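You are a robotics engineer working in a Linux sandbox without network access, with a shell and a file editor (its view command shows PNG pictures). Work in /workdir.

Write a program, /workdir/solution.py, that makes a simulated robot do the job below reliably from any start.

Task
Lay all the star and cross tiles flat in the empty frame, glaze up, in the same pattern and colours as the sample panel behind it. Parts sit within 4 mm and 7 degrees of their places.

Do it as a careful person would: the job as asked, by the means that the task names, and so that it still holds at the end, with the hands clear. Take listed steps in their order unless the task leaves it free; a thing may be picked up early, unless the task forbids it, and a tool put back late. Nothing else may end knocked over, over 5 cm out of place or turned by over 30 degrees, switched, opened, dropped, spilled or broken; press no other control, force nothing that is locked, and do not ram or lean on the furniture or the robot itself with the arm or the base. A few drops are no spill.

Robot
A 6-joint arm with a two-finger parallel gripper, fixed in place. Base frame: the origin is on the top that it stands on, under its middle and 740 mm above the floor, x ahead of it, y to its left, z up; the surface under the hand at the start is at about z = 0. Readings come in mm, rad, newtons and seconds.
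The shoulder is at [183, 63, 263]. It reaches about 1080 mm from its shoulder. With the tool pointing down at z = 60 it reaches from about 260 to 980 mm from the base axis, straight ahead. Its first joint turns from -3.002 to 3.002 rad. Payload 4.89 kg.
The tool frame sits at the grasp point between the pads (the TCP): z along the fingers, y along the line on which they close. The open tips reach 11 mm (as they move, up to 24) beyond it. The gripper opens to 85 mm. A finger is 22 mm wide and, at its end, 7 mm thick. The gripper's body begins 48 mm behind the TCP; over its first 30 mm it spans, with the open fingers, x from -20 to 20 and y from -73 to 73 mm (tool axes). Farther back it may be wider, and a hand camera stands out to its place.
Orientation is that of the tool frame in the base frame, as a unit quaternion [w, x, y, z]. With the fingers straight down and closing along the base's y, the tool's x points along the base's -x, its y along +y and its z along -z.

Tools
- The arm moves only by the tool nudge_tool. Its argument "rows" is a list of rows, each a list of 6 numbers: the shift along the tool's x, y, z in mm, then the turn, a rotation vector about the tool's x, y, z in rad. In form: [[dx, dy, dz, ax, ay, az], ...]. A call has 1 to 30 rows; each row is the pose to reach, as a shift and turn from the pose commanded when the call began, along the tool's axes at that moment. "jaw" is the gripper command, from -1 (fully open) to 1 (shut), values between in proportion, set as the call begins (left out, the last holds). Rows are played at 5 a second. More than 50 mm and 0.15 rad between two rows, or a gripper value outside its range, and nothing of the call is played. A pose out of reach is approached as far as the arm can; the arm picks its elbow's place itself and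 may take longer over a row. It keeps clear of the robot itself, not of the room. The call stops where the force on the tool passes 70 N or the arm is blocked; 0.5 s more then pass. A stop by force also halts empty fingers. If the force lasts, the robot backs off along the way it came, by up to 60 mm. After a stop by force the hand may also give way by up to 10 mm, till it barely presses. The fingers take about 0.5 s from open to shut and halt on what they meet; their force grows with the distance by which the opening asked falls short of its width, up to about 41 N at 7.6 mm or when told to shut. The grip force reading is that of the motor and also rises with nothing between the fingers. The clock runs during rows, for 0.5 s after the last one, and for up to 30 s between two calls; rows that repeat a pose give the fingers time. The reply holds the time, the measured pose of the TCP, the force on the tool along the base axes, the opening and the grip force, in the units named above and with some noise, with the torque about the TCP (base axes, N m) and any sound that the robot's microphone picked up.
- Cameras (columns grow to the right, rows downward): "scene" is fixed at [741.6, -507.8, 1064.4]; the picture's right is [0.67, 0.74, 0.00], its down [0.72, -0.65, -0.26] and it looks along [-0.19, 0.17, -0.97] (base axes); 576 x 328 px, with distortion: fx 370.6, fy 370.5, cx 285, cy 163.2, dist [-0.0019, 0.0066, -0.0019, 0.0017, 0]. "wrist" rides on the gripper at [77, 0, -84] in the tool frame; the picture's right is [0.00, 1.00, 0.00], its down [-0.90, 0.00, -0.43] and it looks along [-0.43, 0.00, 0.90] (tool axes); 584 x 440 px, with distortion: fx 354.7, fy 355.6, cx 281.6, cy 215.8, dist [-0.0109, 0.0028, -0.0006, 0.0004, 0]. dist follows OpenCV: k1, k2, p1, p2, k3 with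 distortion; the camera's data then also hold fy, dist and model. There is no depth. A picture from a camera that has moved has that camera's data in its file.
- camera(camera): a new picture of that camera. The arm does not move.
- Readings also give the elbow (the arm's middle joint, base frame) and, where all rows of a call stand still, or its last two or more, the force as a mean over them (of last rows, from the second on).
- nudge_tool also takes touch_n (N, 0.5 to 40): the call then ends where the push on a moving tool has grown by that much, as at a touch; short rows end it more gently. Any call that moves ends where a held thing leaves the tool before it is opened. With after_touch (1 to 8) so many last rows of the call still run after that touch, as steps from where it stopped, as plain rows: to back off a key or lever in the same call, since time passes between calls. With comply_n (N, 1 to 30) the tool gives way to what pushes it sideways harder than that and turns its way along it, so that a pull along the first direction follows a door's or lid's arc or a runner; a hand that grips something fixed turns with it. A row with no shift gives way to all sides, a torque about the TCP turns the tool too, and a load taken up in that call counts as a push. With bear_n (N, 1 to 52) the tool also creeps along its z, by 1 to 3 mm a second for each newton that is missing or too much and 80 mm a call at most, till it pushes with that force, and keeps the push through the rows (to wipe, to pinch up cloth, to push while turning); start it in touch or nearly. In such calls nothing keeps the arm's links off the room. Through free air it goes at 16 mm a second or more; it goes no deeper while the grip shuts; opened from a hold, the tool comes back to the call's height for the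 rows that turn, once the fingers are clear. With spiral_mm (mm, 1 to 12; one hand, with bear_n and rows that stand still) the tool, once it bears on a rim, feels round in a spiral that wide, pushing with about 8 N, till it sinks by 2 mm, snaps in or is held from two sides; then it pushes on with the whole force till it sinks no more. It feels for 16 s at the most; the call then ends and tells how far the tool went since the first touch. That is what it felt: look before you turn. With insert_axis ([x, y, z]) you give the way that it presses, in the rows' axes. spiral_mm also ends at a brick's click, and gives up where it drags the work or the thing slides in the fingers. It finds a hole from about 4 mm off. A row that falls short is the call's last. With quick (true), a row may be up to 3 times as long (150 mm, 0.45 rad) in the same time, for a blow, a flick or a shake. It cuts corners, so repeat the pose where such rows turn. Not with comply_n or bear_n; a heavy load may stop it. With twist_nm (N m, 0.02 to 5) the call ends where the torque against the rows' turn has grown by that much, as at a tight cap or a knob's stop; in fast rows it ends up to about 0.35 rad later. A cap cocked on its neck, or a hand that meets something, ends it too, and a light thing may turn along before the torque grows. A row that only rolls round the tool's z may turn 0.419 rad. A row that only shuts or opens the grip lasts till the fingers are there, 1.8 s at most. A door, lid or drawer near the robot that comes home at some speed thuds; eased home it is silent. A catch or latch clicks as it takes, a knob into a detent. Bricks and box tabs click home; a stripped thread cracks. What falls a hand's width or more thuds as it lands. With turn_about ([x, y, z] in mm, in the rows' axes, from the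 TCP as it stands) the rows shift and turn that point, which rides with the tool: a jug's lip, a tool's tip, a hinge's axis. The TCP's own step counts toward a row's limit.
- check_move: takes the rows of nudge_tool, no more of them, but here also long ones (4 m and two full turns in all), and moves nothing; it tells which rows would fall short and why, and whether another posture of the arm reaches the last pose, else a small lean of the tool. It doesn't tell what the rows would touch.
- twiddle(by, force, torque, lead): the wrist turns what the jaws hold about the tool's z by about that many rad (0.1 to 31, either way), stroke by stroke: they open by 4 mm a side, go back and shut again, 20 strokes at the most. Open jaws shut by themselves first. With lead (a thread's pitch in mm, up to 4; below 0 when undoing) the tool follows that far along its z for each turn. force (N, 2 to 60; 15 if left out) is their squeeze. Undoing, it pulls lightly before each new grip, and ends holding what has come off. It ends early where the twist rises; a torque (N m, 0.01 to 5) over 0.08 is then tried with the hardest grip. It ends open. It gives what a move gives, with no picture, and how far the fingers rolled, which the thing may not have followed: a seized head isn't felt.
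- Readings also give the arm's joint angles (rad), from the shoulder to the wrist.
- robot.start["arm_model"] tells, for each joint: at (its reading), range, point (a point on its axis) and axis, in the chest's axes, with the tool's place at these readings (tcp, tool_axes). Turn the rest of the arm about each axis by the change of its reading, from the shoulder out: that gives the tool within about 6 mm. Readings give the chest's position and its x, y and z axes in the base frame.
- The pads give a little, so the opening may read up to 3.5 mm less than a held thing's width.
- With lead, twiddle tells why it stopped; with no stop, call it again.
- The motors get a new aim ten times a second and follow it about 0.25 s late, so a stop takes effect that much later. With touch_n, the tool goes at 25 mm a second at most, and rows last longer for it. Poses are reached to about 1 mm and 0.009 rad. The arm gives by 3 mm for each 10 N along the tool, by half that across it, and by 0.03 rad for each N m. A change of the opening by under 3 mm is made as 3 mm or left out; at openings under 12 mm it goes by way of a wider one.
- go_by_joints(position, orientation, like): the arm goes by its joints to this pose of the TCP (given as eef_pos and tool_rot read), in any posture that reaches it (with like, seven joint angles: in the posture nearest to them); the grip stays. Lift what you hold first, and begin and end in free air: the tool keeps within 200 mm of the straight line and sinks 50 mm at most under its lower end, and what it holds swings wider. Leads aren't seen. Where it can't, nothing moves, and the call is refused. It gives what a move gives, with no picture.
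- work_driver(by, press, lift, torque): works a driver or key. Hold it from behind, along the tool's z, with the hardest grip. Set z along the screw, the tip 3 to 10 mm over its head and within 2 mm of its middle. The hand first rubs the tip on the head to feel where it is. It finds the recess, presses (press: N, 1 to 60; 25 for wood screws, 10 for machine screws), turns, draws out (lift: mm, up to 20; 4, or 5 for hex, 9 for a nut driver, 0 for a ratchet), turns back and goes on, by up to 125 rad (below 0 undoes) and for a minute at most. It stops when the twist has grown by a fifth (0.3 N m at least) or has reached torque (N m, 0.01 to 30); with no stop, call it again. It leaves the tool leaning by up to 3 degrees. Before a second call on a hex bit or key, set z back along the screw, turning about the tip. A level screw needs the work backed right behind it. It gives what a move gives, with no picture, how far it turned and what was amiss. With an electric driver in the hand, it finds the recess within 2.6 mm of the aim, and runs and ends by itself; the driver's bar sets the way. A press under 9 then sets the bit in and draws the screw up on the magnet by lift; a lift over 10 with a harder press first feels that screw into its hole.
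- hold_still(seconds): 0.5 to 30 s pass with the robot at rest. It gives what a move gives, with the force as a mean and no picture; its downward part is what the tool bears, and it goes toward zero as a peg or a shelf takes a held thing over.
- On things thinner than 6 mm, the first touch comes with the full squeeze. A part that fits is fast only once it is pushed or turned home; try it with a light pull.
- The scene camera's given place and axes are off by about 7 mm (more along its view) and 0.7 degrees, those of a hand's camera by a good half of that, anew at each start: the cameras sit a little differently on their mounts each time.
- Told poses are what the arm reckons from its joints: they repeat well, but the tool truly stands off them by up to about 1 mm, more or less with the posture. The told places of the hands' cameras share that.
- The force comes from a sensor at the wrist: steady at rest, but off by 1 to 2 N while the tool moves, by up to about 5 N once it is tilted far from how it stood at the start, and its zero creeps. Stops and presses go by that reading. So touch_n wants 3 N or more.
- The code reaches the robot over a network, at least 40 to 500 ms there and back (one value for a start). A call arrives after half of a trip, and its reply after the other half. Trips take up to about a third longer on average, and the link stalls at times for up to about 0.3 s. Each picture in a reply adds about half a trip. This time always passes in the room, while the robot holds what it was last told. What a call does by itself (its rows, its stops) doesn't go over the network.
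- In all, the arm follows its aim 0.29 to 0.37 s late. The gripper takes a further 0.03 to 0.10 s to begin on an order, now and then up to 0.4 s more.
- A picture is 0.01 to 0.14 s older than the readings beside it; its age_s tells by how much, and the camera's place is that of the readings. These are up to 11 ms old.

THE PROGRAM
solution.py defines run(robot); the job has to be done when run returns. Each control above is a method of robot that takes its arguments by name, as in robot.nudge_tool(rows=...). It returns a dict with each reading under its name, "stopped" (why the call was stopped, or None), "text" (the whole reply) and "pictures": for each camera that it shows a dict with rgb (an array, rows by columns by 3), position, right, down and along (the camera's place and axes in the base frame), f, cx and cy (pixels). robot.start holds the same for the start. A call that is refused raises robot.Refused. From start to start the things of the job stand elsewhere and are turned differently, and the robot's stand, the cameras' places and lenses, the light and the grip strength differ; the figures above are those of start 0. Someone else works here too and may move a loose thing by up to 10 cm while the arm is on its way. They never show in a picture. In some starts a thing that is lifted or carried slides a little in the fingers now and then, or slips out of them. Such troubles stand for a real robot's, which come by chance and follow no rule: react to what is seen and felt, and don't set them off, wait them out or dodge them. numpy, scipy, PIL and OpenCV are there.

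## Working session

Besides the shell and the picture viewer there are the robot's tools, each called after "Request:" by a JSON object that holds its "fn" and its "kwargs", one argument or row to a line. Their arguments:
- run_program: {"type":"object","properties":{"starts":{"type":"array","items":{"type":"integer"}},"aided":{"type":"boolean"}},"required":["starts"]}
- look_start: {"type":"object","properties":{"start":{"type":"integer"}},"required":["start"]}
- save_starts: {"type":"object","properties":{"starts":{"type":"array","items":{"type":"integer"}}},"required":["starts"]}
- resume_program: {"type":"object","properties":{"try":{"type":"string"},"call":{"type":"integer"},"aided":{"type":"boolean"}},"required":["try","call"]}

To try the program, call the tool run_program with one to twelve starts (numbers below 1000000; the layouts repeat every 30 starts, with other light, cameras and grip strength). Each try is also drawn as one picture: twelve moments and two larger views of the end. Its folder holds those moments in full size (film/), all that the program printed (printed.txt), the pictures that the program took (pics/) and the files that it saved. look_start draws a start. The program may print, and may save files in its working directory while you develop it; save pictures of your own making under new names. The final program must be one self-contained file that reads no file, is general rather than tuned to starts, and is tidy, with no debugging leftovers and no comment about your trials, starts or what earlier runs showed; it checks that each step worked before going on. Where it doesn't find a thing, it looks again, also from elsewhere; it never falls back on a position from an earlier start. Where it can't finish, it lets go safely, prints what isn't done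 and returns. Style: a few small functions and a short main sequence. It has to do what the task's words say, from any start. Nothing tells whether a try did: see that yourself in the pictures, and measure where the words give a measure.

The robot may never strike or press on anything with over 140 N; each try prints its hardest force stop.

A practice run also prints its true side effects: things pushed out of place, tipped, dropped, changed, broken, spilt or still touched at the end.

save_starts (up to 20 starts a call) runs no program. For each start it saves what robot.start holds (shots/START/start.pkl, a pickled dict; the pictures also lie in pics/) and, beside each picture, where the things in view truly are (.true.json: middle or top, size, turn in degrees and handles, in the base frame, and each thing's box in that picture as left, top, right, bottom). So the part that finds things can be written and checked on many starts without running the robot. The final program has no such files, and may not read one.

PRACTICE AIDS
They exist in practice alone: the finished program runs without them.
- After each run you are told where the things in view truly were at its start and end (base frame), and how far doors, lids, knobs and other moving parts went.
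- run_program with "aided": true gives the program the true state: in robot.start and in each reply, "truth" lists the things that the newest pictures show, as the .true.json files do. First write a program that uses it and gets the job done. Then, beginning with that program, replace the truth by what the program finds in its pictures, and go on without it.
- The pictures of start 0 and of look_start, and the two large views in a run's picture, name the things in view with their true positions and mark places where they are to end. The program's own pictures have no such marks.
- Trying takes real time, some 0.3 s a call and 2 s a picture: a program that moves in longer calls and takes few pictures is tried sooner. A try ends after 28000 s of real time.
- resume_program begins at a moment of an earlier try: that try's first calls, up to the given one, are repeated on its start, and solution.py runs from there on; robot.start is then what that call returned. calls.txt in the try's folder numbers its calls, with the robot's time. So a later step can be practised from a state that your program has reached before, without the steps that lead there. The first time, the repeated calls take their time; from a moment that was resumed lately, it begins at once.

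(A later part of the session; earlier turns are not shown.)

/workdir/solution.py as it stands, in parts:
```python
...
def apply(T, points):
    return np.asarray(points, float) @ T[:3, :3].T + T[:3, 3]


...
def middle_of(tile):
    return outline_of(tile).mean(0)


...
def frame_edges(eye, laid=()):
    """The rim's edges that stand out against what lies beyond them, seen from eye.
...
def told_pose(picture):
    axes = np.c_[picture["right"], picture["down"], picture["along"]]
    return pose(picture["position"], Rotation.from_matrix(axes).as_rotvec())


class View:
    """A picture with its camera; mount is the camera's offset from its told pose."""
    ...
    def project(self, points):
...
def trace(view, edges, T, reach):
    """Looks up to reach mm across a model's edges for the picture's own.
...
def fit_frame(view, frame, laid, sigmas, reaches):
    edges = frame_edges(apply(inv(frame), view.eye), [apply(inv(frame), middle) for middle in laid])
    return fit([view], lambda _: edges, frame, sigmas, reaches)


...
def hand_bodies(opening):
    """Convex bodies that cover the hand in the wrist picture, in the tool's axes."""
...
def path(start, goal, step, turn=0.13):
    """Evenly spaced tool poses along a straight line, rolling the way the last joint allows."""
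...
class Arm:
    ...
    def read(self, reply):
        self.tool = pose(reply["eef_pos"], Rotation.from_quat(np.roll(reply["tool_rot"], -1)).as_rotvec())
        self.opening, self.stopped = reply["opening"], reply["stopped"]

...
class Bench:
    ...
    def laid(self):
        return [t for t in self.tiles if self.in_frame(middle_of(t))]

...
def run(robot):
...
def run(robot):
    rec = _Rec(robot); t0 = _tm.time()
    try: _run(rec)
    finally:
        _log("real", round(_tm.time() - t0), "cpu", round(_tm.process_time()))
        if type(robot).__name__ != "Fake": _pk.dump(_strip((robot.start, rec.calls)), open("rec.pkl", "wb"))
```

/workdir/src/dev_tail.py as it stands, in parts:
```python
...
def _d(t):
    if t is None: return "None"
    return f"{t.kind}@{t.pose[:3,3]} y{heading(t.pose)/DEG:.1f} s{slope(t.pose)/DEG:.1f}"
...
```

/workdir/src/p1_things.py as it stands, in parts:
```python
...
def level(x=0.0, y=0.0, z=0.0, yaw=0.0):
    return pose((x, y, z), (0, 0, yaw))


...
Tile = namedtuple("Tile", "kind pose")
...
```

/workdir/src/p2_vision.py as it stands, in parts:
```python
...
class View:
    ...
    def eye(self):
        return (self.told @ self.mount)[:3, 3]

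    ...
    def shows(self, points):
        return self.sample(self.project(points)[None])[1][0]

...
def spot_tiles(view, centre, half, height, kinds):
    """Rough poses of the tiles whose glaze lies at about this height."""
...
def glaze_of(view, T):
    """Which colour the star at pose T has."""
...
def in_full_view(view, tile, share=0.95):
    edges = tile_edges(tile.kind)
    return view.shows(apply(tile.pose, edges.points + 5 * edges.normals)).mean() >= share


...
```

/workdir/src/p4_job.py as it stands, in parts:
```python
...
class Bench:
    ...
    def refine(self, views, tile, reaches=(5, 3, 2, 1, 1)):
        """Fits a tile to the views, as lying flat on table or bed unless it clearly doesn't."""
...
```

```bash
cd /workdir; for s in 2 9; do echo == $s; grep -v "held \[-\?0\.\? \+-\?0\.\? " runs/007_start$s/printed.txt | awk '!/FRAME REFOUND/ || c++<3' | head -95 | cut -c1-190; done; ls runs/007_start9
```

```text
== 2
[8 12s] calib [-2.7 -0.2  8.6  0.2 -3.5 -0.5] [ 277.5 -536.4    0. ] 85.64 0.97 4
[11 20s] sample [-29.3 299.7 132.1  62.    2.3   3.8] ['white', 'yellow', 'blue', 'blue', 'yellow', 'white']
[21 37s] survey 18 {}
[27 48s] pick corner@[ 405.1 -566.1   14. ] y-77.6 s0.0 cost 0.0 w 9.7 got 9.5 tilt 0 direct True
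[29 50s]   held [ 0.5 -0.6  0.   0.  -0.  -0.4] 9.5
[35 58s]   -> 0 ok 0:1.0/0.4
[41 67s] pick corner@[ 407.1 -635.4   14. ] y-87.8 s0.0 cost 0.0 w 9.7 got 9.5 tilt 0 direct True
[43 71s]   held [ 0.6 -0.5 -0.  -0.   0.  -0.2] 9.5
[49 79s]   -> 3 ok 3:1.1/1.3
[56 88s] pick corner@[ 407.4 -418.2   14. ] y-64.1 s0.0 cost 0.3 w 9.7 got 9.5 tilt 0 direct True
[58 91s]   held [-0.7 -0.1  0.  -0.   0.   0. ] 9.5
[64 100s]   -> 1 ok 1:1.4/1.0
[70 109s] pick corner@[ 455.1 -479.2   14. ] y-103.1 s0.0 cost 13.0 w 9.7 got 9.5 tilt 0 direct True
[73 115s]   held [ 0.3 -0.4  0.  -0.   0.  -0.3] 9.5
[79 124s]   -> 2 ok 2:1.1/0.0
[86 137s] pick edge@[ 292.9 -740.6   14. ] y-83.5 s0.0 cost 0.0 w 21.4 got 21.8 tilt 0 direct True
[88 141s]   held [-0.1 -0.4 -0.  -0.   0.   0.3] 21.8
[94 149s]   -> 9 ok 9:0.4/0.1
[100 159s] pick edge@[ 357.1 -736.4   14. ] y-100.1 s0.0 cost 0.0 w 21.4 got 21.1 tilt 0 direct True
[102 162s]   held [ 0.4 -1.2  0.  -0.  -0.  -0.3] 21.1
[107 171s]   -> 4 ok 4:0.5/0.2
[113 180s] pick cross@[ 204.9 -745.1   14. ] y14.0 s0.0 cost 0.0 w 52.3 got 51.7 tilt 0 direct True
[115 183s]   held [-0.6  0.  -0.  -0.  -0.  -0.4] 51.7
[122 192s]   -> 10 ok 10:0.2/0.2
[128 201s] pick edge@[ 481.  -738.6   14. ] y-107.0 s0.0 cost 4.6 w 21.4 got 21.8 tilt 0 direct True
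[130 204s]   held [ 0.5 -0.8  0.  -0.  -0.  -0.1] 21.8
[138 214s]   -> 5 ok 5:1.2/0.0
[144 223s] pick edge@[ 355.9 -863.9   14. ] y-115.1 s0.0 cost 16.9 w 21.4 got 21.1 tilt 18 direct False
[147 231s]   set aside edge@[ 316.5 -772.6   14.5] y-124.1 s0.5
[147 231s]   -> 8 OPEN 
[153 239s] pick edge@[ 316.5 -772.6   14.5] y-124.1 s0.5 cost 0.0 w 21.4 got 21.1 tilt 0 direct True
[155 244s]   held [-0.4 -1.9 -0.   0.  -0.   0.1] 21.1
[161 252s]   -> 8 ok 8:2.2/0.1
[168 264s] pick cross@[ 152.7 -876.1   14. ] y64.3 s0.0 cost 0.0 w 52.3 got 51.7 tilt 0 direct True
[170 267s]   held [ 0.9 -1.1  0.   0.   0.  -0.3] 51.7
[175 274s]   -> 11 ok 8:2.2/0.1 11:0.8/0.2
[181 283s] pick edge@[ 247.1 -906.8   14. ] y-74.0 s0.0 cost 20.0 w 37.6 got 37.7 tilt 10 direct False
[184 291s]   set aside edge@[ 223.5 -811.1   14.5] y-64.0 s0.3
[184 291s]   -> 7 OPEN 8:2.2/0.1
[190 301s] pick edge@[ 223.5 -811.1   14.5] y-64.0 s0.3 cost 0.0 w 21.4 got 21.1 tilt 0 direct True
[193 308s]   held [ 0.6 -1.7 -0.   0.  -0.  -0.2] 21.1
[199 317s]   -> 7 ok 1:12.3/2.3! 7:2.7/0.1
[202 324s] CLOSE corner@[ 199.  -646.8   35.4] y-4.9 s2.3 -> None
[202 324s] pick corner@[ 199.  -646.8   35.4] y-4.9 s2.3 FAILED
[202 324s]   -> 1 ok 1:1.7/0.2 7:3.3/0.0
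[205 330s] CLOSE edge@[ 351.1 -583.1   30. ] y85.7 s0.0 -> None
[205 330s] pick edge@[ 351.1 -583.1   30. ] y85.7 s0.0 FAILED
[205 330s]   -> 7 ok 1:11.6/2.9! 5:2.2/0.3 7:1.9/0.1
[208 337s] CLOSE corner@[ 197.9 -646.9   34.9] y-5.4 s2.6 -> None
[208 337s] pick corner@[ 197.9 -646.9   34.9] y-5.4 s2.6 FAILED
[208 337s]   -> 1 ok 1:1.1/0.9 7:3.4/0.2
[211 344s] CLOSE edge@[ 351.2 -583.3   30. ] y85.8 s0.0 -> None
[211 344s] pick edge@[ 351.2 -583.3   30. ] y85.8 s0.0 FAILED
[211 344s]   -> 7 ok 1:12.2/2.7! 5:2.3/0.2 7:1.7/0.2
[214 350s] CLOSE corner@[ 198.1 -646.9   35.3] y-5.4 s2.5 -> None
[214 350s] pick corner@[ 198.1 -646.9   35.3] y-5.4 s2.5 FAILED
[214 350s]   -> 1 ok 1:1.1/0.8 7:3.3/0.1
[217 357s] CLOSE edge@[ 351.2 -583.1   30. ] y85.8 s0.0 -> None
[217 357s] pick edge@[ 351.2 -583.1   30. ] y85.8 s0.0 FAILED
[217 357s]   -> 7 ok 1:2.2/0.5 5:2.3/0.2 7:1.4/0.1
[223 368s] pick edge@[ 492.3 -871.3   14. ] y-68.3 s0.0 cost 21.7 w 37.6 got 37.7 tilt 26 direct False
[226 376s]   set aside edge@[ 376.6 -762.5   14.6] y-64.0 s0.1
[226 376s]   -> 6 OPEN 1:2.2/0.5 5:2.3/0.2
[233 387s] pick edge@[ 376.6 -762.5   14.6] y-64.0 s0.1 cost 2.0 w 21.4 got 21.8 tilt 0 direct True
[235 390s]   held [-0.6  0.8  0.  -0.  -0.  -0.8] 21.8
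[241 398s]   -> 6 ok 5:2.3/0.2 6:1.1/0.9
[247 408s] pick yellow@[ 199.6 -318.    14. ] y29.0 s0.0 cost 0.0 w 68.2 got 68.3 tilt 0 direct True
[249 411s]   held [ 0.1 -0.5  0.   0.   0.  -0. ] 68.3
[251 413s] FRAME REFOUND [ 277.5 -536.2   -0. ] -94.35
[255 418s] FRAME REFOUND [ 277.5 -536.    -0. ] -94.35
[257 420s]   held [-0.4  2.4 -4.8  6.8  2.6  1.3] 66.3
[259 423s] FRAME REFOUND [ 277.4 -535.9   -0. ] -94.36
[266 432s]   -> 16 ok 5:2.3/0.2 7:2.9/0.2 8:2.3/0.1 16:1.4/0.3
[272 441s] pick white@[ 352.3 -312.2   14. ] y14.0 s0.0 cost 0.0 w 68.2 got 68.0 tilt 0 direct True
[274 444s]   held [0.7 0.3 0.  0.  0.  0.2] 68.0
[281 453s]   -> 17 ok 7:2.6/0.2 8:2.3/0.1 17:0.8/0.2
[287 464s] pick blue@[ 457.3 -345.3   14. ] y3.9 s0.0 cost 0.0 w 68.2 got 68.0 tilt 0 direct True
[289 467s]   held [-0.2  0.2  0.  -0.  -0.  -0.1] 68.0
[294 474s]   -> 14 ok 7:2.6/0.2 8:2.3/0.1 14:0.7/0.1
[300 484s] pick white@[ 301.  -191.7   14. ] y5.8 s0.0 cost 0.0 w 68.2 got 68.0 tilt 0 direct True
[301 486s] STOP stopped in row 6: the held thing left the tool; the commanded pose is now the measured one [269.0, -340.2, 64.9] [0.6, 0.2, 0.4] 4.4
[301 486s]   LAY FAILED 12 4.4
[302 487s]   set aside blue@[ 231.9 -614.1   30. ] y-49.4 s0.0
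[304 489s] LOOK_FOR [ 274.1 -326.2   64.9] {'white': 1} -> {} ['white@[ 281.9 -264.9   14. ] y0.1 s0.0']
[304 489s]   -> 12 OPEN 7:2.6/0.2 8:2.3/0.1
[310 497s] pick white@[ 281.9 -264.9   14. ] y0.1 s0.0 cost 0.0 w 68.2 got 68.0 tilt 0 direct True
[312 499s]   held [-0.2  0.5  0.  -0.   0.  -0.1] 68.0
[320 509s]   -> 12 ok 7:2.6/0.2 8:2.3/0.1 12:0.3/0.1
[326 520s] pick blue@[ 189.8 -160.8   14. ] y32.3 s0.0 cost 19.7 w 68.2 got 71.1 tilt 38 direct False
[327 521s] STOP stopped in row 5: the held thing left the tool; the commanded pose is now the measured one [264.9, -236.7, 62.8] [1.0, -1.8, 1.2] 0.0
[327 521s]   set aside white@[ 243.6 -453.5   30. ] y-4.3 s0.0
[329 523s] LOOK_FOR [ 264.9 -236.7   62.8] {'blue': 1} -> {} ['blue@[ 203.5 -163.4   14. ] y20.1 s0.0']
[329 523s]   -> 15 OPEN 7:2.6/0.2 8:2.3/0.1
[335 531s] pick blue@[ 203.5 -163.4   14. ] y20.1 s0.0 cost 18.8 w 68.2 got 71.1 tilt 30 direct False
[338 539s]   set aside blue@[ 278.6 -265.9   14.9] y25.7 s0.1
== 9
[8 13s] calib [ 1.8  0.1 -3.2  0.9  1.7  2.1] [184.8 566.5   0. ] 44.96 0.99 4
[10 16s] sample [ -0.6 309.5 132.5  62.   -0.1   0.1] ['white', 'yellow', 'blue', 'blue', 'yellow', 'white']
[46 76s] LOOK_FOR [135.3 517.1   0. ] {'blue': 1} -> {'blue': 1} ['corner@[  7.6 577.   14. ] y41.5 s0.0', 'corner@[104.3 655.2  14. ] y37.5 s0.0', 'white@[ 24. 436.  14.] y15.8 s0.0']
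[54 84s] LOOK_FOR [234.1 616.3  -0. ] {'blue': 1} -> {'blue': 1} ['edge@[352.9 698.3  14. ] y24.9 s0.0', 'corner@[104.9 655.8  14. ] y37.2 s0.0']
[54 84s] survey 17 {'blue': 1}
[60 94s] pick corner@[104.9 655.8  14. ] y37.2 s0.0 cost 0.0 w 9.7 got 9.8 tilt 0 direct True
[62 97s]   held [-0.3 -0.5  0.   0.   0.  -0.4] 9.8
[76 115s] LOOK_FOR [146.4 456.8  85.3] {'blue': 1} -> {'blue': 1} ['yellow@[103.3 356.5  14. ] y37.5 s0.0', 'white@[ 24.  435.2  14. ] y15.8 s0.0']
[76 115s]   -> 0 ok 0:1.5/0.6
[82 128s] pick corner@[  8.  576.5  14. ] y41.4 s0.0 cost 0.0 w 9.7 got 9.8 tilt 0 direct True
[84 131s]   held [-0.5  0.3  0.  -0.   0.   0.4] 9.8
[97 149s] LOOK_FOR [294.7 605.8  85.1] {'blue': 1} -> {'blue': 1} ['edge@[352.8 697.6  14. ] y25.0 s0.0', 'cross@[437.7 594.4  14. ] y49.0 s0.0']
[97 149s]   -> 1 ok 1:1.2/0.5
[103 159s] pick corner@[118.  736.5  14. ] y54.7 s0.0 cost 2.0 w 9.7 got 9.8 tilt 0 direct True
[105 163s]   held [-0.7  0.1 -0.  -0.   0.  -0.8] 9.8
[118 182s] LOOK_FOR [ 75.  549.1  85.3] {'blue': 1} -> {'blue': 1} ['corner@[ 18.9 651.8  14. ] y23.6 s0.0', 'white@[ 24.4 435.6  14. ] y15.8 s0.0']
[118 182s]   -> 3 ok 3:1.5/0.3
[124 191s] pick corner@[ 18.9 651.8  14. ] y23.6 s0.0 cost 4.7 w 9.7 got 9.8 tilt 0 direct True
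[126 197s]   held [-0.3 -0.5 -0.  -0.   0.  -0.7] 9.8
[139 213s] LOOK_FOR [224.  676.1  85. ] {'blue': 1} -> {'blue': 1} ['edge@[352.5 697.8  14. ] y24.9 s0.0', 'edge@[296.6 785.   14. ] y57.3 s0.0', 'edge@[197.  802.8  14. ] y40.6 s0.0']
[139 213s]   -> 2 ok 2:1.0/0.8
[146 228s] pick edge@[352.5 697.8  14. ] y24.9 s0.0 cost 0.0 w 21.4 got 21.4 tilt 0 direct True
[148 231s]   held [-0.8 -0.7 -0.  -0.   0.  -0.5] 21.4
[161 250s] LOOK_FOR [121.4 503.7  85.1] {'blue': 1} -> {'blue': 1} ['yellow@[103.8 357.1  14. ] y37.6 s0.0', 'white@[ 24.1 435.9  14. ] y15.8 s0.0']
[161 250s]   -> 9 ok 0:2.0/0.7 9:0.5/0.5
[168 261s] pick edge@[197.  802.8  14. ] y40.6 s0.0 cost 0.0 w 21.4 got 21.4 tilt 0 direct True
[170 264s]   held [-0.7 -0.2  0.  -0.  -0.  -0. ] 21.4
[184 282s] LOOK_FOR [192.2 503.4  85. ] {'blue': 1} -> {'blue': 1} []
[184 282s]   -> 4 ok 4:1.0/0.2
[191 293s] pick edge@[296.6 785.3  14. ] y57.4 s0.0 cost 0.0 w 21.4 got 21.4 tilt 0 direct True
[194 300s]   held [-0.1 -0.4 -0.  -0.  -0.  -0.4] 21.4
[211 320s] LOOK_FOR [121.8 573.7  84.3] {'blue': 1} -> {'blue': 1} []
[211 320s]   -> 8 ok 0:2.8/1.0 3:2.1/1.2 8:0.5/0.2
[217 330s] pick cross@[437.7 594.4  14. ] y49.0 s0.0 cost 0.0 w 52.3 got 51.5 tilt 0 direct True
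[219 333s]   held [ 0.2 -0.9  0.  -0.   0.   0.3] 51.5
[235 352s] LOOK_FOR [157.  523.4  84.5] {'blue': 1} -> {'blue': 1} []
[235 352s]   -> 10 ok 0:2.3/0.0 10:1.3/0.3
[242 367s] pick edge@[364.  859.4  14. ] y37.1 s0.0 cost 16.9 w 21.4 got 21.4 tilt 18 direct False
[243 369s] STOP stopped in row 4: the held thing left the tool; the commanded pose is now the measured one [302.5, 786.5, 68.8] [0.4, -0.2, 0.3] 0.0
[243 369s]   set aside cross@[156.1 539.   30. ] y45.4 s0.0
[251 378s] LOOK_FOR [302.5 786.5  68.8] {'edge': 1, 'blue': 1} -> {'blue': 1} ['edge@[310.1 800.1  14. ] y36.0 s0.0']
[251 378s]   -> 5 OPEN 0:2.3/0.0
[257 388s] pick edge@[310.1 800.1  14. ] y36.0 s0.0 cost 0.0 w 21.4 got 21.4 tilt 0 direct True
[259 390s]   held [-0.3 -0.3  0.   0.  -0.  -0. ] 21.4
[277 414s] LOOK_FOR [248.  559.9  84.9] {'blue': 1} -> {'blue': 1} []
[277 414s]   -> 5 ok 0:2.9/0.7 5:0.9/0.0
[283 426s] pick cross@[500.6 735.1  14. ] y27.2 s0.0 cost 0.0 w 52.3 got 51.5 tilt 0 direct True
[285 428s]   held [-0.2  0.6 -0.   0.  -0.   0.2] 51.5
[299 445s] LOOK_FOR [214.  611.3  85.2] {'blue': 1} -> {'blue': 1} []
[299 445s]   -> 11 ok 0:2.9/0.7 3:2.7/0.5 10:2.1/0.3 11:1.2/0.0
[305 456s] pick edge@[450.2 818.6  14. ] y75.1 s0.0 cost 2.9 w 21.4 got 21.4 tilt 0 direct True
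[308 463s]   held [-0.8  0.   0.   0.   0.   0.1] 21.4
[322 480s] LOOK_FOR [177.8 629.   84.5] {'blue': 1} -> {'blue': 1} []
[322 480s]   -> 7 ok 0:2.9/0.7 3:2.6/0.7 4:2.1/0.4 7:0.6/0.2
[327 489s] STOP stopped in row 12: the force on the tool changed by as much as was asked; the commanded pose now lies on the r [211.7, 968.2, 31.6] [-0.6, -0.1, 0.8] 33.5
[328 492s] pick edge@[217.7 957.4  14. ] y27.0 s0.0 FAILED
[336 498s] LOOK_FOR [210.7 971.2  14. ] {'blue': 1} -> {'blue': 1} ['edge@[218.1 955.8  14. ] y27.0 s0.0']
[336 498s]   -> 6 OPEN 0:2.9/0.7 3:2.6/0.7 4:2.1/0.4
[343 508s] pick edge@[218.1 955.8  14. ] y27.0 s0.0 cost 20.5 w 21.4 got 21.4 tilt 30 direct False
[346 516s]   set aside edge@[245.8 792.2  14.9] y14.7 s0.1
[354 524s] LOOK_FOR [242.7 803.8  58.9] {'blue': 1} -> {'blue': 1} ['edge@[246.7 789.8  14. ] y14.4 s0.0']
[354 524s]   -> 6 OPEN 0:2.9/0.7 1:3.3/0.3 3:2.6/0.7 4:2.1/0.4 11:2.6/0.2
[357 532s] CLOSE corner@[324.9 597.6  30. ] y135.1 s0.0 -> None
[357 532s] pick corner@[324.9 597.6  30. ] y135.1 s0.0 FAILED
[365 542s] LOOK_FOR [303.9 597.6  30. ] {'blue': 1} -> {'blue': 1} []
[365 542s]   -> 1 ok 0:2.9/0.7 1:1.0/0.5 3:2.6/0.7
[372 553s] pick edge@[246.7 789.8  14. ] y14.4 s0.0 cost 2.3 w 21.4 got 21.1 tilt 0 direct True
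[374 557s]   held [-0.9 -0.4 -0.   0.   0.  -0.3] 21.1
[388 577s] LOOK_FOR [248.  629.9  84.5] {'blue': 1} -> {'blue': 1} []
[388 577s]   -> 6 ok 0:2.9/0.7 3:2.6/0.7 4:2.2/0.1 6:1.1/0.1 10:2.2/0.3
[394 587s] pick white@[ 24.1 435.9  14. ] y15.8 s0.0 cost 0.0 w 68.2 got 68.6 tilt 0 direct True
[396 590s]   held [-0.1 -0.5  0.   0.   0.  -0.4] 68.6
[410 605s] LOOK_FOR [207.1 665.8  85. ] {'blue': 1} -> {'blue': 1} []
[410 605s]   -> 17 ok 0:2.9/0.7 3:2.3/0.6 4:2.2/0.1 10:2.6/0.5 17:2.5/0.1
[417 617s] pick yellow@[103.3 357.7  14. ] y37.5 s0.0 cost 0.0 w 68.2 got 68.6 tilt 0 direct True
[419 619s]   held [-1.  -0.2  0.   0.  -0.  -0. ] 68.6
[434 636s] LOOK_FOR [151.2 609.2  85.3] {'blue': 1} -> {'blue': 1} []
[434 636s]   -> 16 ok 0:2.9/0.7 3:2.6/0.7 4:2.2/0.1 16:1.8/0.3
[440 646s] pick blue@[-78.6 526.6  14. ] y9.9 s0.0 cost 0.0 w 68.2 got 68.6 tilt 0 direct True
[442 649s]   held [-0.3 -0.7  0.   0.   0.  -0.2] 68.6
[456 665s] LOOK_FOR [263.3 609.6  85. ] {'blue': 1} -> {'blue': 1} []
[456 665s]   -> 14 ok 0:3.3/0.6 3:2.6/0.7 4:2.1/0.3 14:2.3/0.8 16:2.2/0.2
[458 667s] CLOSE corner@[157.5 428.1  30. ] y45.4 s0.0 -> None
[458 667s] pick corner@[157.5 428.1  30. ] y45.4 s0.0 FAILED
[466 677s] LOOK_FOR [157.4 449.   30. ] {'blue': 1} -> {'blue': 1} []
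[466 677s]   -> 0 ok 0:1.4/0.6 14:2.3/0.8 16:2.1/0.2
[472 686s] pick white@[-72.2 355.2  14. ] y4.3 s0.0 cost 0.0 w 68.2 got 68.2 tilt 0 direct True
[474 689s]   held [-0.7 -0.5  0.  -0.   0.  -0.1] 67.9
[487 706s] LOOK_FOR [142.4 476.6  84.7] {'blue': 1} -> {'blue': 1} []
[487 706s]   -> 12 ok 12:1.4/0.0 14:2.3/0.8
[493 717s] pick yellow@[-191.9  574.2   14. ] y14.8 s0.0 cost 0.0 w 68.2 got 67.9 tilt 0 direct True
[495 720s]   held [-0.4 -0.3  0.   0.   0.  -0.4] 67.9
[497 722s] FRAME REFOUND [184.9 566.8  -0. ] 44.98
[501 727s] FRAME REFOUND [184.9 566.5  -0. ] 44.92
[505 732s] FRAME REFOUND [184.9 566.7  -0. ] 44.96
calls.txt
film
film.png
pics
printed.txt
rec.pkl
solution.py
```

```bash
cd /workdir && cat > my/replay.py <<'EOF'
"""Replays a recorded run offline."""
import pickle,sys,types,glob,cv2,numpy as np
class Refused(Exception): pass
class End(BaseException): pass
def record(d):
    start,calls=pickle.load(open(d+'/rec.pkl','rb'))
    files=sorted(glob.glob(d+'/pics/*.png'),key=lambda f:(int(f.split('/')[-1].split('_')[0]),f))
    rd=lambda f:cv2.imread(f)[:,:,::-1].copy()
    for f in files[:2]: start['pictures'][f.split('_')[-1][:-4]]['rgb']=rd(f)
    it=iter(files[2:])
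    for name,k,out in calls:
        for p in (out.get('pictures') or {}).values():
            f=next(it,None)
            if f: p['rgb']=rd(f); p['file']=f
    def arr(p):
        for k in ('position','right','down','along','dist'): p[k]=np.array(p[k],float)
    for p in start['pictures'].values(): arr(p)
    for c in calls:
        for p in (c[2].get('pictures') or {}).values(): arr(p)
    return start,calls
class Fake:
    Refused=Refused
    def __init__(s,d,upto=None):
        s.start,s.calls=record(d); s.i=0; s.upto=upto or len(s.calls)
    def __getattr__(s,name):
        def f(**k):
            if s.i>=s.upto or s.calls[s.i][0]!=name: raise End(s.i)
            s.i+=1; return s.calls[s.i-1][2]
        return f
def load(src):
    m=types.ModuleType('sol'); exec(compile(open(src).read(),src,'exec'),m.__dict__); return m
def state(d,upto,src=None,quiet=True):
    """(module, locals) at the moment the program asks for call upto+1"""
    m=load(src or d+'/solution.py')
    if quiet: m._log=lambda *a:None
    fake=Fake(d,upto)
    try: m.run(fake)
    except End as e:
        tb=e.__traceback__; L={'calls':fake.calls,'at':e.args[0]}
        while tb:
            L.update(tb.tb_frame.f_locals); tb=tb.tb_next
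        return m,L
    return m,None
def view_at(m,arm,calls,c):
    p=calls[c-1][2]['pictures']['wrist']; tool=m.told_pose(p)@m.inv(arm.camera)
    op=[k[2]['opening'] for k in calls[:c] if 'opening' in k[2]][-1]
    return m.View(p,arm.mount,[m.apply(tool,b) for b in m.hand_bodies(op)])
def draw(v,pts=(),z=1.5,gamma=.75):
    im=cv2.resize(v.picture['rgb'][:,:,::-1],None,fx=z,fy=z,interpolation=cv2.INTER_CUBIC); im=np.uint8(255*(im/255.)**gamma)
    for P,col in pts:
        for px in (v.project(P) if P.shape[1]==3 else P): cv2.circle(im,tuple(np.int32(np.clip((px*z+(z-1)/2),-1e4,1e4)*16)),18,col,-1,shift=4)
    cs,_=cv2.findContours(cv2.resize(v.clear,None,fx=z,fy=z,interpolation=cv2.INTER_NEAREST),cv2.RETR_LIST,cv2.CHAIN_APPROX_NONE); cv2.drawContours(im,cs,-1,(255,0,255),1)
    return im
EOF
cat > my/t10.py <<'EOF'
import sys; sys.path.insert(0,'/workdir/my')
from replay import *
ims=[]
for d,c in (('runs/007_start2',249),('runs/007_start9',495)):
    m,L=state(d,c); print(L['at'])
    b=L['bench']; v=view_at(m,L['arm'],L['calls'],c)
    e=m.frame_edges(m.apply(m.inv(b.frame),v.eye),[m.apply(m.inv(b.frame),m.middle_of(t)) for t in b.laid()])
    tr=m.trace(v,e,b.frame,4); print(tr[3],len(tr[1]),m.fit_frame(v,b.frame,map(m.middle_of,b.laid()),m.FLAT/10,(4,2,1,1))[1])
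    ims.append(draw(v,[(m.apply(b.frame,e.points),(0,255,255)),(tr[1],(0,0,255))],1.3))
    if d.endswith('9'):
        for c in (18,20):
            v=view_at(m,L['arm'],L['calls'],c); ims.append(draw(v,[(np.array([[1,270,14.]]),(0,0,255))],1.3))
cv2.imwrite('my/o.png',np.vstack([np.hstack(ims[:2]),np.hstack(ims[2:])]))
EOF
time python3 my/t10.py
```

```text
249
0 0 0.0
495
0 0 0.0Traceback (most recent call last):
  File "/workdir/my/t10.py", line 12, in <module>
    v=view_at(m,L['arm'],L['calls'],c); ims.append(draw(v,[(np.array([[1,270,14.]]),(0,0,255))],1.3))
  File "/workdir/my/replay.py", line 45, in view_at
    p=calls[c-1][2]['pictures']['wrist']; tool=m.told_pose(p)@m.inv(arm.camera)
      ~~~~~~~~~~~~~~~~~~~~~~~~~^^^^^^^^^
KeyError: 'wrist'

real	0m46.210s
user	0m45.887s
sys	0m0.752s
```

View /workdir/my/o.png

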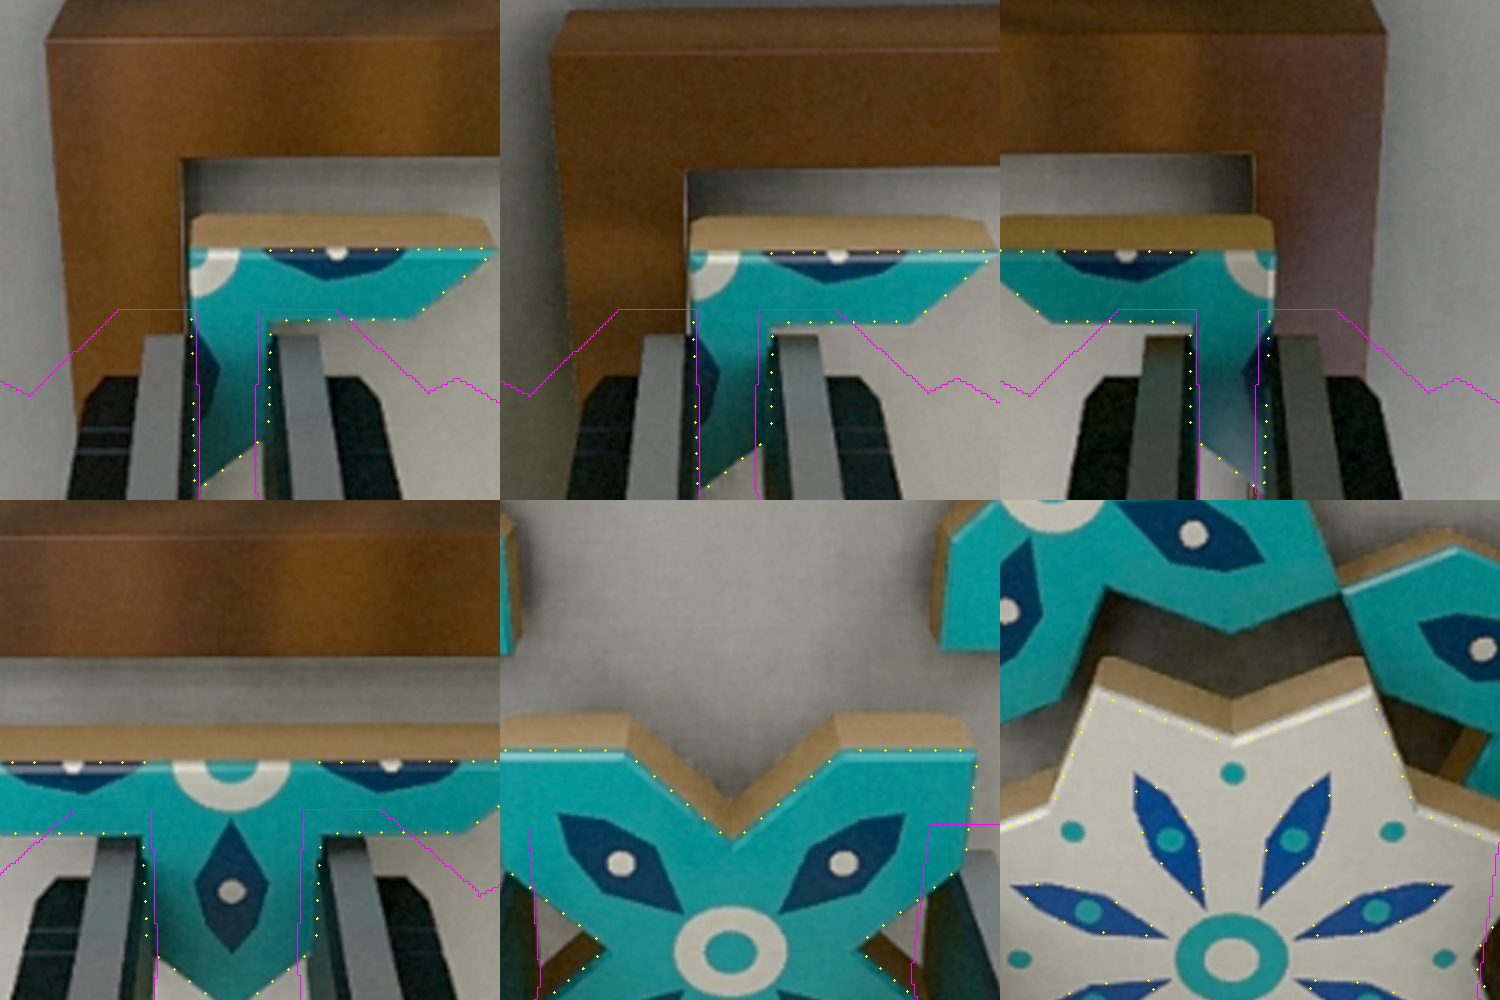

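```bash
cd /workdir && cat > my/t10.py <<'EOF'
import sys; sys.path.insert(0,'/workdir/my')
from replay import *
ims=[]
m,L=state('runs/007_start9',60); b=L['bench']; calls=L['calls']
cams=[i+1 for i,c in enumerate(calls[:60]) if c[0]=='camera']
star=m.Tile('blue',m.level(1,270,14,30*m.DEG))
for c in cams:
    v=view_at(m,L['arm'],calls,c)
    if v.shows(np.array([[1,270,14.]]))[0]:
        f,q=b.refine([v],star); print(c,m._d(f),q,m.in_full_view(v,f),m.glaze_of(v,f.pose),[m._d(t) for t in m.spot_tiles(v,[1,270],200,14,['blue'])])
        ims.append(draw(v,[(np.array([[1,270,14.]]),(0,0,255))],1.3))
v=view_at(m,L['arm'],calls,495); e=m.frame_edges(m.apply(m.inv(b.frame),v.eye))
ims=ims[:3]+[draw(v,[(m.apply(b.frame,e.points),(0,255,255))],1.3)]
ims+=[0*ims[0]]*(4-len(ims))
cv2.imwrite('my/o.png',np.vstack([np.hstack(ims[:2]),np.hstack(ims[2:])]))
EOF
time python3 my/t10.py
```

```text
18 blue@[  0.7 271.8  14. ] y29.7 s0.0 0.9899519055319039 False blue ['blue@[  1. 272.  14.] y27.0 s0.0']
real	0m8.669s
user	0m8.638s
sys	0m0.304s
```

View /workdir/my/o.png

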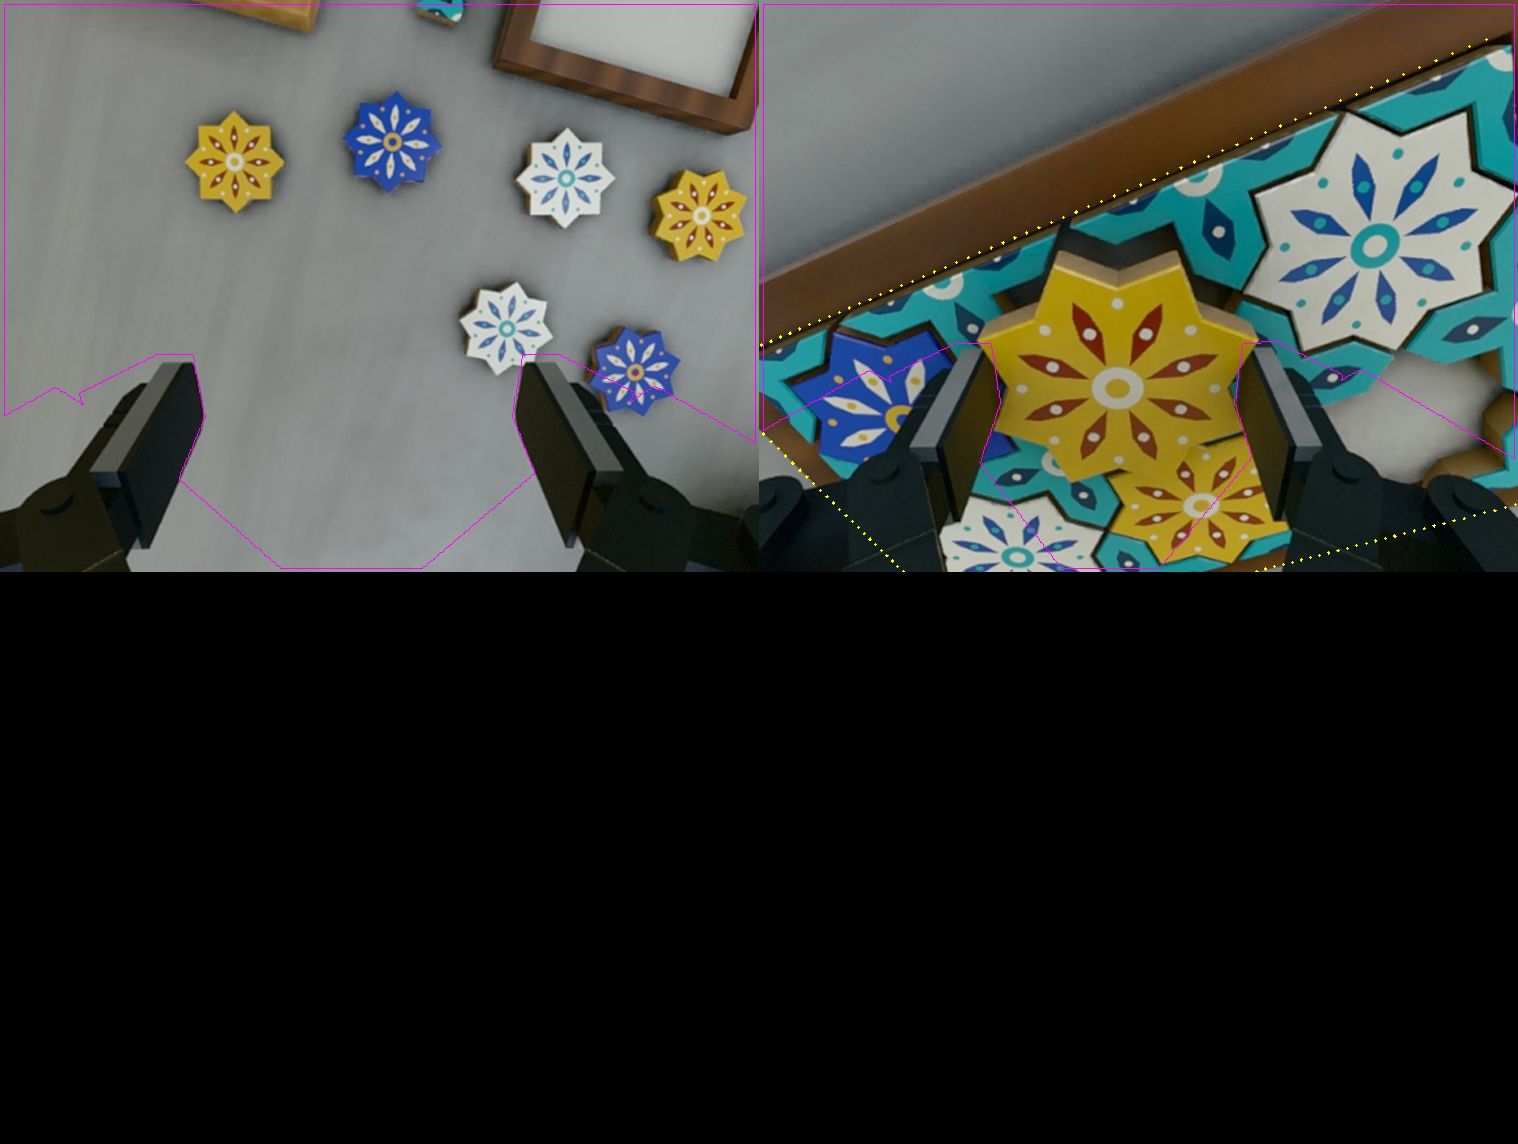

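```bash
cd /workdir && cat > my/t11.py <<'EOF'
import sys; sys.path.insert(0,'/workdir/my')
from replay import *
m,L=state('runs/007_start9',60); b=L['bench']; calls=L['calls']; arm=L['arm']
for i,c in enumerate(calls[:40]):
    if c[0]=='camera':
        v=view_at(m,arm,calls,i+1); T=v.told@v.mount; ray=T[:3,:3]@[0,-.1,1]; p=v.eye+ray*(14-v.eye[2])/ray[2]
        print(i+1,np.round(m.apply(m.inv(b.frame),p)),np.round(v.eye),v.project(np.array([[1,270,14.]])))
    else: print('   ',i+1,len(c[1]['rows']),c[2]['eef_pos'],c[2]['stopped'],[l for l in c[2]['text'].split('\n') if 'short' in l])
EOF
python3 my/t11.py
```

```text
    1 8 [275.1, 553.5, 245.8] None []
2 [ 62. -28.  14.] [249. 588. 355.] [[-117.8  272.8]]
    3 10 [173.9, 560.3, 131.1] None []
4 [-5.  2. 14.] [ 90. 544. 211.] [[-641.6 -630.3]]
    5 11 [266.9, 627.0, 236.0] None []
6 [ 66. -42.  14.] [264. 583. 345.] [[ 569.4 -206.9]]
    7 14 [189.2, 564.3, 113.5] None []
8 [ 2. -8. 14.] [275. 570. 194.] [[600.3 403. ]]
    9 8 [83.4, 672.5, 298.9] None []
10 [  2. 470.  14.] [163. 590. 327.] [[1341.1 -846.5]]
    11 14 [165.6, 861.7, 246.1] None []
12 [300. 193.  14.] [179. 868. 363.] [[833.7 873.7]]
    13 7 [416.1, 716.5, 266.1] None []
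14 [300. -91.  14.] [459. 715. 375.] [[668.7 583.2]]
    15 10 [23.9, 667.8, 268.6] None []
16 [ -1. 171.  14.] [ 63. 689. 378.] [[580.4 417.6]]
    17 8 [-158.8, 436.7, 266.1] None []
18 [-288.  160.   14.] [-136.  474.  376.] [[488.7 287.2]]
    19 6 [-135.0, 413.5, 266.6] None ["out of reach, approached as far as the arm can: row 1 (row 1: the arm would meet the robot's body; short by 5.0 mm and 0.0 rad)"]
    20 6 [-134.8, 412.8, 266.6] None ["out of reach, approached as far as the arm can: row 1 (row 1: the arm would meet the robot's body; short by 34.0 mm and 0.052 rad)"]
    21 8 [-133.4, 411.8, 266.5] None ["out of reach, approached as far as the arm can: row 1 (row 1: the arm would meet the robot's body; short by 21.0 mm and 0.122 rad)"]
    22 11 [-121.1, 412.0, 266.4] None ["out of reach, approached as far as the arm can: row 1 (row 1: the arm would meet the robot's body; short by 27.0 mm and 0.07 rad)"]
    23 12 [310.6, 430.2, 266.1] None []
24 [   2. -228.   14.] [348. 407. 375.] [[548.7 396.9]]
    25 7 [530.5, 604.3, 265.4] None []
26 [ 279. -263.   14.] [568. 582. 375.] [[771.2 478.7]]
    27 9 [372.2, 868.0, 245.9] None []
28 [451.  50.  14.] [385. 873. 363.] [[ 773.1 1223.1]]
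    29 7 [91.4, 904.3, 245.4] None []
30 [280. 329.  14.] [100. 916. 362.] [[ 622.1 1164.4]]
    31 12 [-264.9, 557.5, 268.7] None []
32 [-279.  320.   14.] [-242.  595.  378.] [[624.2 331.6]]
    33 8 [-210.5, 399.6, 268.0] None ["out of reach, approached as far as the arm can: row 5 (row 5: the arm would meet the robot's body; short by 34.0 mm and 0.0 rad)"]
    34 4 [-210.3, 398.8, 267.7] None ["out of reach, approached as far as the arm can: row 1 (row 1: the arm would meet the robot's body; short by 31.0 mm and 0.122 rad)"]
    35 4 [-210.3, 398.8, 267.7] None ["out of reach, approached as far as the arm can: row 1 (row 1: the arm would meet the robot's body; short by 32.0 mm and 0.052 rad)"]
    36 13 [-208.7, 398.0, 267.8] None ["out of reach, approached as far as the arm can: row 1 (row 1: the arm would meet the robot's body; short by 38.0 mm and 0.105 rad)"]
    37 13 [-207.5, 397.1, 267.8] None ["out of reach, approached as far as the arm can: row 1 (row 1: the arm would meet the robot's body; short by 40.0 mm and 0.087 rad)"]
    38 17 [-205.5, 396.5, 267.7] None ["out of reach, approached as far as the arm can: row 1 (row 1: the arm would meet the robot's body; short by 26.0 mm and 0.105 rad)"]
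    39 8 [94.5, 495.3, 165.9] None []
40 [-71.   1.  14.] [134. 515. 275.] [[466.2 480. ]]
```

```bash
cd /workdir && cat > my/t12.py <<'EOF'
import sys; sys.path.insert(0,'/workdir/my')
from replay import *
st,calls=record('runs/007_start9')
for c in (17,19,20,22,33,38): print(c,calls[c-1][2]['text'][:900].replace('\n',' | '),'\n')
print(st['arm_model'])
EOF
python3 my/t12.py; ls runs/007_start9/film; grep -l "robot's body" runs/007*/printed.txt; python3 - <<'EOF'
import pickle,glob
for d in sorted(glob.glob('/workdir/runs/007*')):
    st,calls=pickle.load(open(d+'/rec.pkl','rb'))
    for i,c in enumerate(calls):
        for l in c[2]['text'].split('\n'):
            if 'short' in l and c[0]!='camera': print(d[-6:],i+1,c[0],c[2].get('eef_pos'),l[:200])
EOF
```

```text
17 time_s: 32.9 | eef_pos: [-158.8, 436.7, 266.1] | tool_rot: [-0.085, 0.852, 0.493, 0.154] | ft_force: [-0.6, -0.4, -0.1] | torque: [0.06, -0.13, -0.03] | opening: 85.0 | grip_force: 0.1 | joint angles: [1.89, 0.014, 0.0, 2.147, 2.396, 1.836, -2.334] | elbow: [52.0, 3.0, 687.9] | joints allow a turn about the tool's z of: [5.236, -0.698] | chest position: [-0.0, 0.1, 263.1] | chest axes: [[1.0, 0.0, 0.0], [0.0, 1.0, 0.0], [0.0, 0.0, 1.0]] 

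19 time_s: 34.9 | eef_pos: [-135.0, 413.5, 266.6] | tool_rot: [-0.076, 0.866, 0.47, 0.153] | ft_force: [-0.4, 0.2, 0.0] | torque: [-0.06, -0.1, -0.05] | opening: 85.0 | grip_force: 0.0 | joint angles: [1.857, -0.059, 0.0, 2.208, 2.37, 1.836, -2.309] | elbow: [59.9, -26.0, 686.8] | out of reach, approached as far as the arm can: row 1 (row 1: the arm would meet the robot's body; short by 5.0 mm and 0.0 rad) | joints allow a turn about the tool's z of: [5.236, -0.698] | chest position: [-0.0, 0.1, 263.1] | chest axes: [[1.0, 0.0, 0.0], [0.0, 1.0, 0.0], [0.0, 0.0, 1.0]] 

20 time_s: 36.8 | eef_pos: [-134.8, 412.8, 266.6] | tool_rot: [-0.076, 0.869, 0.466, 0.149] | ft_force: [0.0, -0.2, 0.6] | torque: [-0.03, -0.03, -0.01] | opening: 85.0 | grip_force: 0.2 | joint angles: [1.854, -0.061, 0.0, 2.21, 2.365, 1.831, -2.302] | elbow: [60.9, -27.1, 687.0] | out of reach, approached as far as the arm can: row 1 (row 1: the arm would meet the robot's body; short by 34.0 mm and 0.052 rad) | joints allow a turn about the tool's z of: [5.236, -0.698] | chest position: [-0.0, 0.1, 263.1] | chest axes: [[1.0, 0.0, 0.0], [0.0, 1.0, 0.0], [0.0, 0.0, 1.0]] 

22 time_s: 38.8 | eef_pos: [-121.1, 412.0, 266.4] | tool_rot: [-0.074, 0.877, 0.45, 0.151] | ft_force: [-0.7, 0.1, 0.0] | torque: [-0.05, -0.17, -0.05] | opening: 85.0 | grip_force: 0.2 | joint angles: [1.824, -0.077, 0.0, 2.222, 2.361, 1.831, -2.293] | elbow: [61.2, -32.9, 687.2] | out of reach, approached as far as the arm can: row 1 (row 1: the arm would meet the robot's body; short by 27.0 mm and 0.07 rad) | joints allow a turn about the tool's z of: [5.236, -0.698] | chest position: [-0.0, 0.1, 263.1] | chest axes: [[1.0, 0.0, 0.0], [0.0, 1.0, 0.0], [0.0, 0.0, 1.0]] 

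33 time_s: 58.5 | eef_pos: [-210.5, 399.6, 268.0] | tool_rot: [-0.089, 0.858, 0.484, 0.147] | ft_force: [-0.7, -0.3, 0.9] | torque: [-0.03, -0.13, -0.04] | opening: 85.0 | grip_force: 0.1 | joint angles: [2.028, 0.01, 0.0, 2.133, 2.344, 1.854, -2.171] | elbow: [51.9, 1.1, 687.8] | out of reach, approached as far as the arm can: row 5 (row 5: the arm would meet the robot's body; short by 34.0 mm and 0.0 rad) | joints allow a turn about the tool's z of: [5.236, -0.873] | chest position: [-0.0, 0.1, 263.1] | chest axes: [[1.0, 0.0, 0.0], [0.0, 1.0, 0.0], [0.0, 0.0, 1.0]] 

38 time_s: 63.7 | eef_pos: [-205.5, 396.5, 267.7] | tool_rot: [-0.083, 0.862, 0.478, 0.147] | ft_force: [0.2, -0.1, 0.7] | torque: [-0.03, -0.02, -0.02] | opening: 85.0 | grip_force: 0.0 | joint angles: [2.021, 0.002, 0.0, 2.136, 2.327, 1.854, -2.159] | elbow: [53.1, -2.9, 688.1] | out of reach, approached as far as the arm can: row 1 (row 1: the arm would meet the robot's body; short by 26.0 mm and 0.105 rad) | joints allow a turn about the tool's z of: [5.061, -0.873] | chest position: [-0.0, 0.1, 263.1] | chest axes: [[1.0, 0.0, 0.0], [0.0, 1.0, 0.0], [0.0, 0.0, 1.0]] 

{'at': [1.18543, 0.25185, 0.0, 1.74725, 1.9991, 1.5708, 1.1863], 'range': [[-2.96706, 2.96706], [-1.65806, 1.95477], [0.0, 0.0], [0.03491, 2.86234], [-1.15192, 4.76475], [-2.96706, 2.96706], [-3.05433, 3.05433]], 'point': [[60.0, 0.0, 0.0], [-67.9, 51.9, 0.0], [-67.9, 51.9, 0.0], [93.3, 100.8, 411.6], [227.4, 431.2, 248.8], [109.7, 479.0, 248.8], [147.2, 571.6, 148.8]], 'axis': [[0.0, 0.0, 1.0], [-0.9267, 0.3758, 0.0], [0.0, 0.0, 0.0], [-0.9267, 0.3758, 0.0], [0.9267, -0.3758, 0.0], [-0.3758, -0.9267, 0.0001], [0.0, -0.0001, -1.0]], 'slides': [False, False, False, False, False, False, False], 'tcp': [147.2, 571.6, 6.8], 'tool_axes': [[-1.0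, 0.0008, 0.0], [0.0008, 1.0, -0.0001], [0.0, -0.0001, -1.0]]}
00_0s.png
01_42s.png
02_78s.png
03_121s.png
04_173s.png
05_243s.png
06_378s.png
07_520s.png
08_677s.png
09_795s.png
10_932s.png
11_1083s.png
start9 19 nudge_tool [-135.0, 413.5, 266.6] out of reach, approached as far as the arm can: row 1 (row 1: the arm would meet the robot's body; short by 5.0 mm and 0.0 rad)
start9 20 nudge_tool [-134.8, 412.8, 266.6] out of reach, approached as far as the arm can: row 1 (row 1: the arm would meet the robot's body; short by 34.0 mm and 0.052 rad)
start9 21 nudge_tool [-133.4, 411.8, 266.5] out of reach, approached as far as the arm can: row 1 (row 1: the arm would meet the robot's body; short by 21.0 mm and 0.122 rad)
start9 22 nudge_tool [-121.1, 412.0, 266.4] out of reach, approached as far as the arm can: row 1 (row 1: the arm would meet the robot's body; short by 27.0 mm and 0.07 rad)
start9 33 nudge_tool [-210.5, 399.6, 268.0] out of reach, approached as far as the arm can: row 5 (row 5: the arm would meet the robot's body; short by 34.0 mm and 0.0 rad)
start9 34 nudge_tool [-210.3, 398.8, 267.7] out of reach, approached as far as the arm can: row 1 (row 1: the arm would meet the robot's body; short by 31.0 mm and 0.122 rad)
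start9 35 nudge_tool [-210.3, 398.8, 267.7] out of reach, approached as far as the arm can: row 1 (row 1: the arm would meet the robot's body; short by 32.0 mm and 0.052 rad)
start9 36 nudge_tool [-208.7, 398.0, 267.8] out of reach, approached as far as the arm can: row 1 (row 1: the arm would meet the robot's body; short by 38.0 mm and 0.105 rad)
start9 37 nudge_tool [-207.5, 397.1, 267.8] out of reach, approached as far as the arm can: row 1 (row 1: the arm would meet the robot's body; short by 40.0 mm and 0.087 rad)
start9 38 nudge_tool [-205.5, 396.5, 267.7] out of reach, approached as far as the arm can: row 1 (row 1: the arm would meet the robot's body; short by 26.0 mm and 0.105 rad)
start9 709 nudge_tool [-136.0, 414.2, 266.9] out of reach, approached as far as the arm can: row 1 (row 1: the arm would meet the robot's body; short by 6.0 mm and 0.017 rad)
start9 710 nudge_tool [-134.8, 413.7, 267.0] out of reach, approached as far as the arm can: row 1 (row 1: the arm would meet the robot's body; short by 34.0 mm and 0.052 rad)
start9 711 nudge_tool [-134.9, 413.7, 267.1] out of reach, approached as far as the arm can: row 1 (row 1: the arm would meet the robot's body; short by 23.0 mm and 0.122 rad)
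start9 712 nudge_tool [-133.8, 413.1, 267.0] out of reach, approached as far as the arm can: row 1 (row 1: the arm would meet the robot's body; short by 39.0 mm and 0.087 rad)
start9 723 nudge_tool [-210.6, 402.3, 269.1] out of reach, approached as far as the arm can: row 5 (row 5: the arm would meet the robot's body; short by 36.0 mm and 0.0 rad)
start9 724 nudge_tool [-210.4, 400.1, 269.0] out of reach, approached as far as the arm can: row 1 (row 1: the arm would meet the robot's body; short by 31.0 mm and 0.122 rad)
start9 725 nudge_tool [-210.4, 400.1, 269.0] out of reach, approached as far as the arm can: row 1 (row 1: the arm would meet the robot's body; short by 33.0 mm and 0.035 rad)
start9 726 nudge_tool [-209.2, 400.4, 269.1] out of reach, approached as far as the arm can: row 1 (row 1: the arm would meet the robot's body; short by 38.0 mm and 0.105 rad)
start9 727 nudge_tool [-208.0, 399.7, 269.0] out of reach, approached as far as the arm can: row 1 (row 1: the arm would meet the robot's body; short by 40.0 mm and 0.087 rad)
start9 728 nudge_tool [-205.5, 398.3, 269.1] out of reach, approached as far as the arm can: row 1 (row 1: the arm would meet the robot's body; short by 26.0 mm and 0.105 rad)
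```

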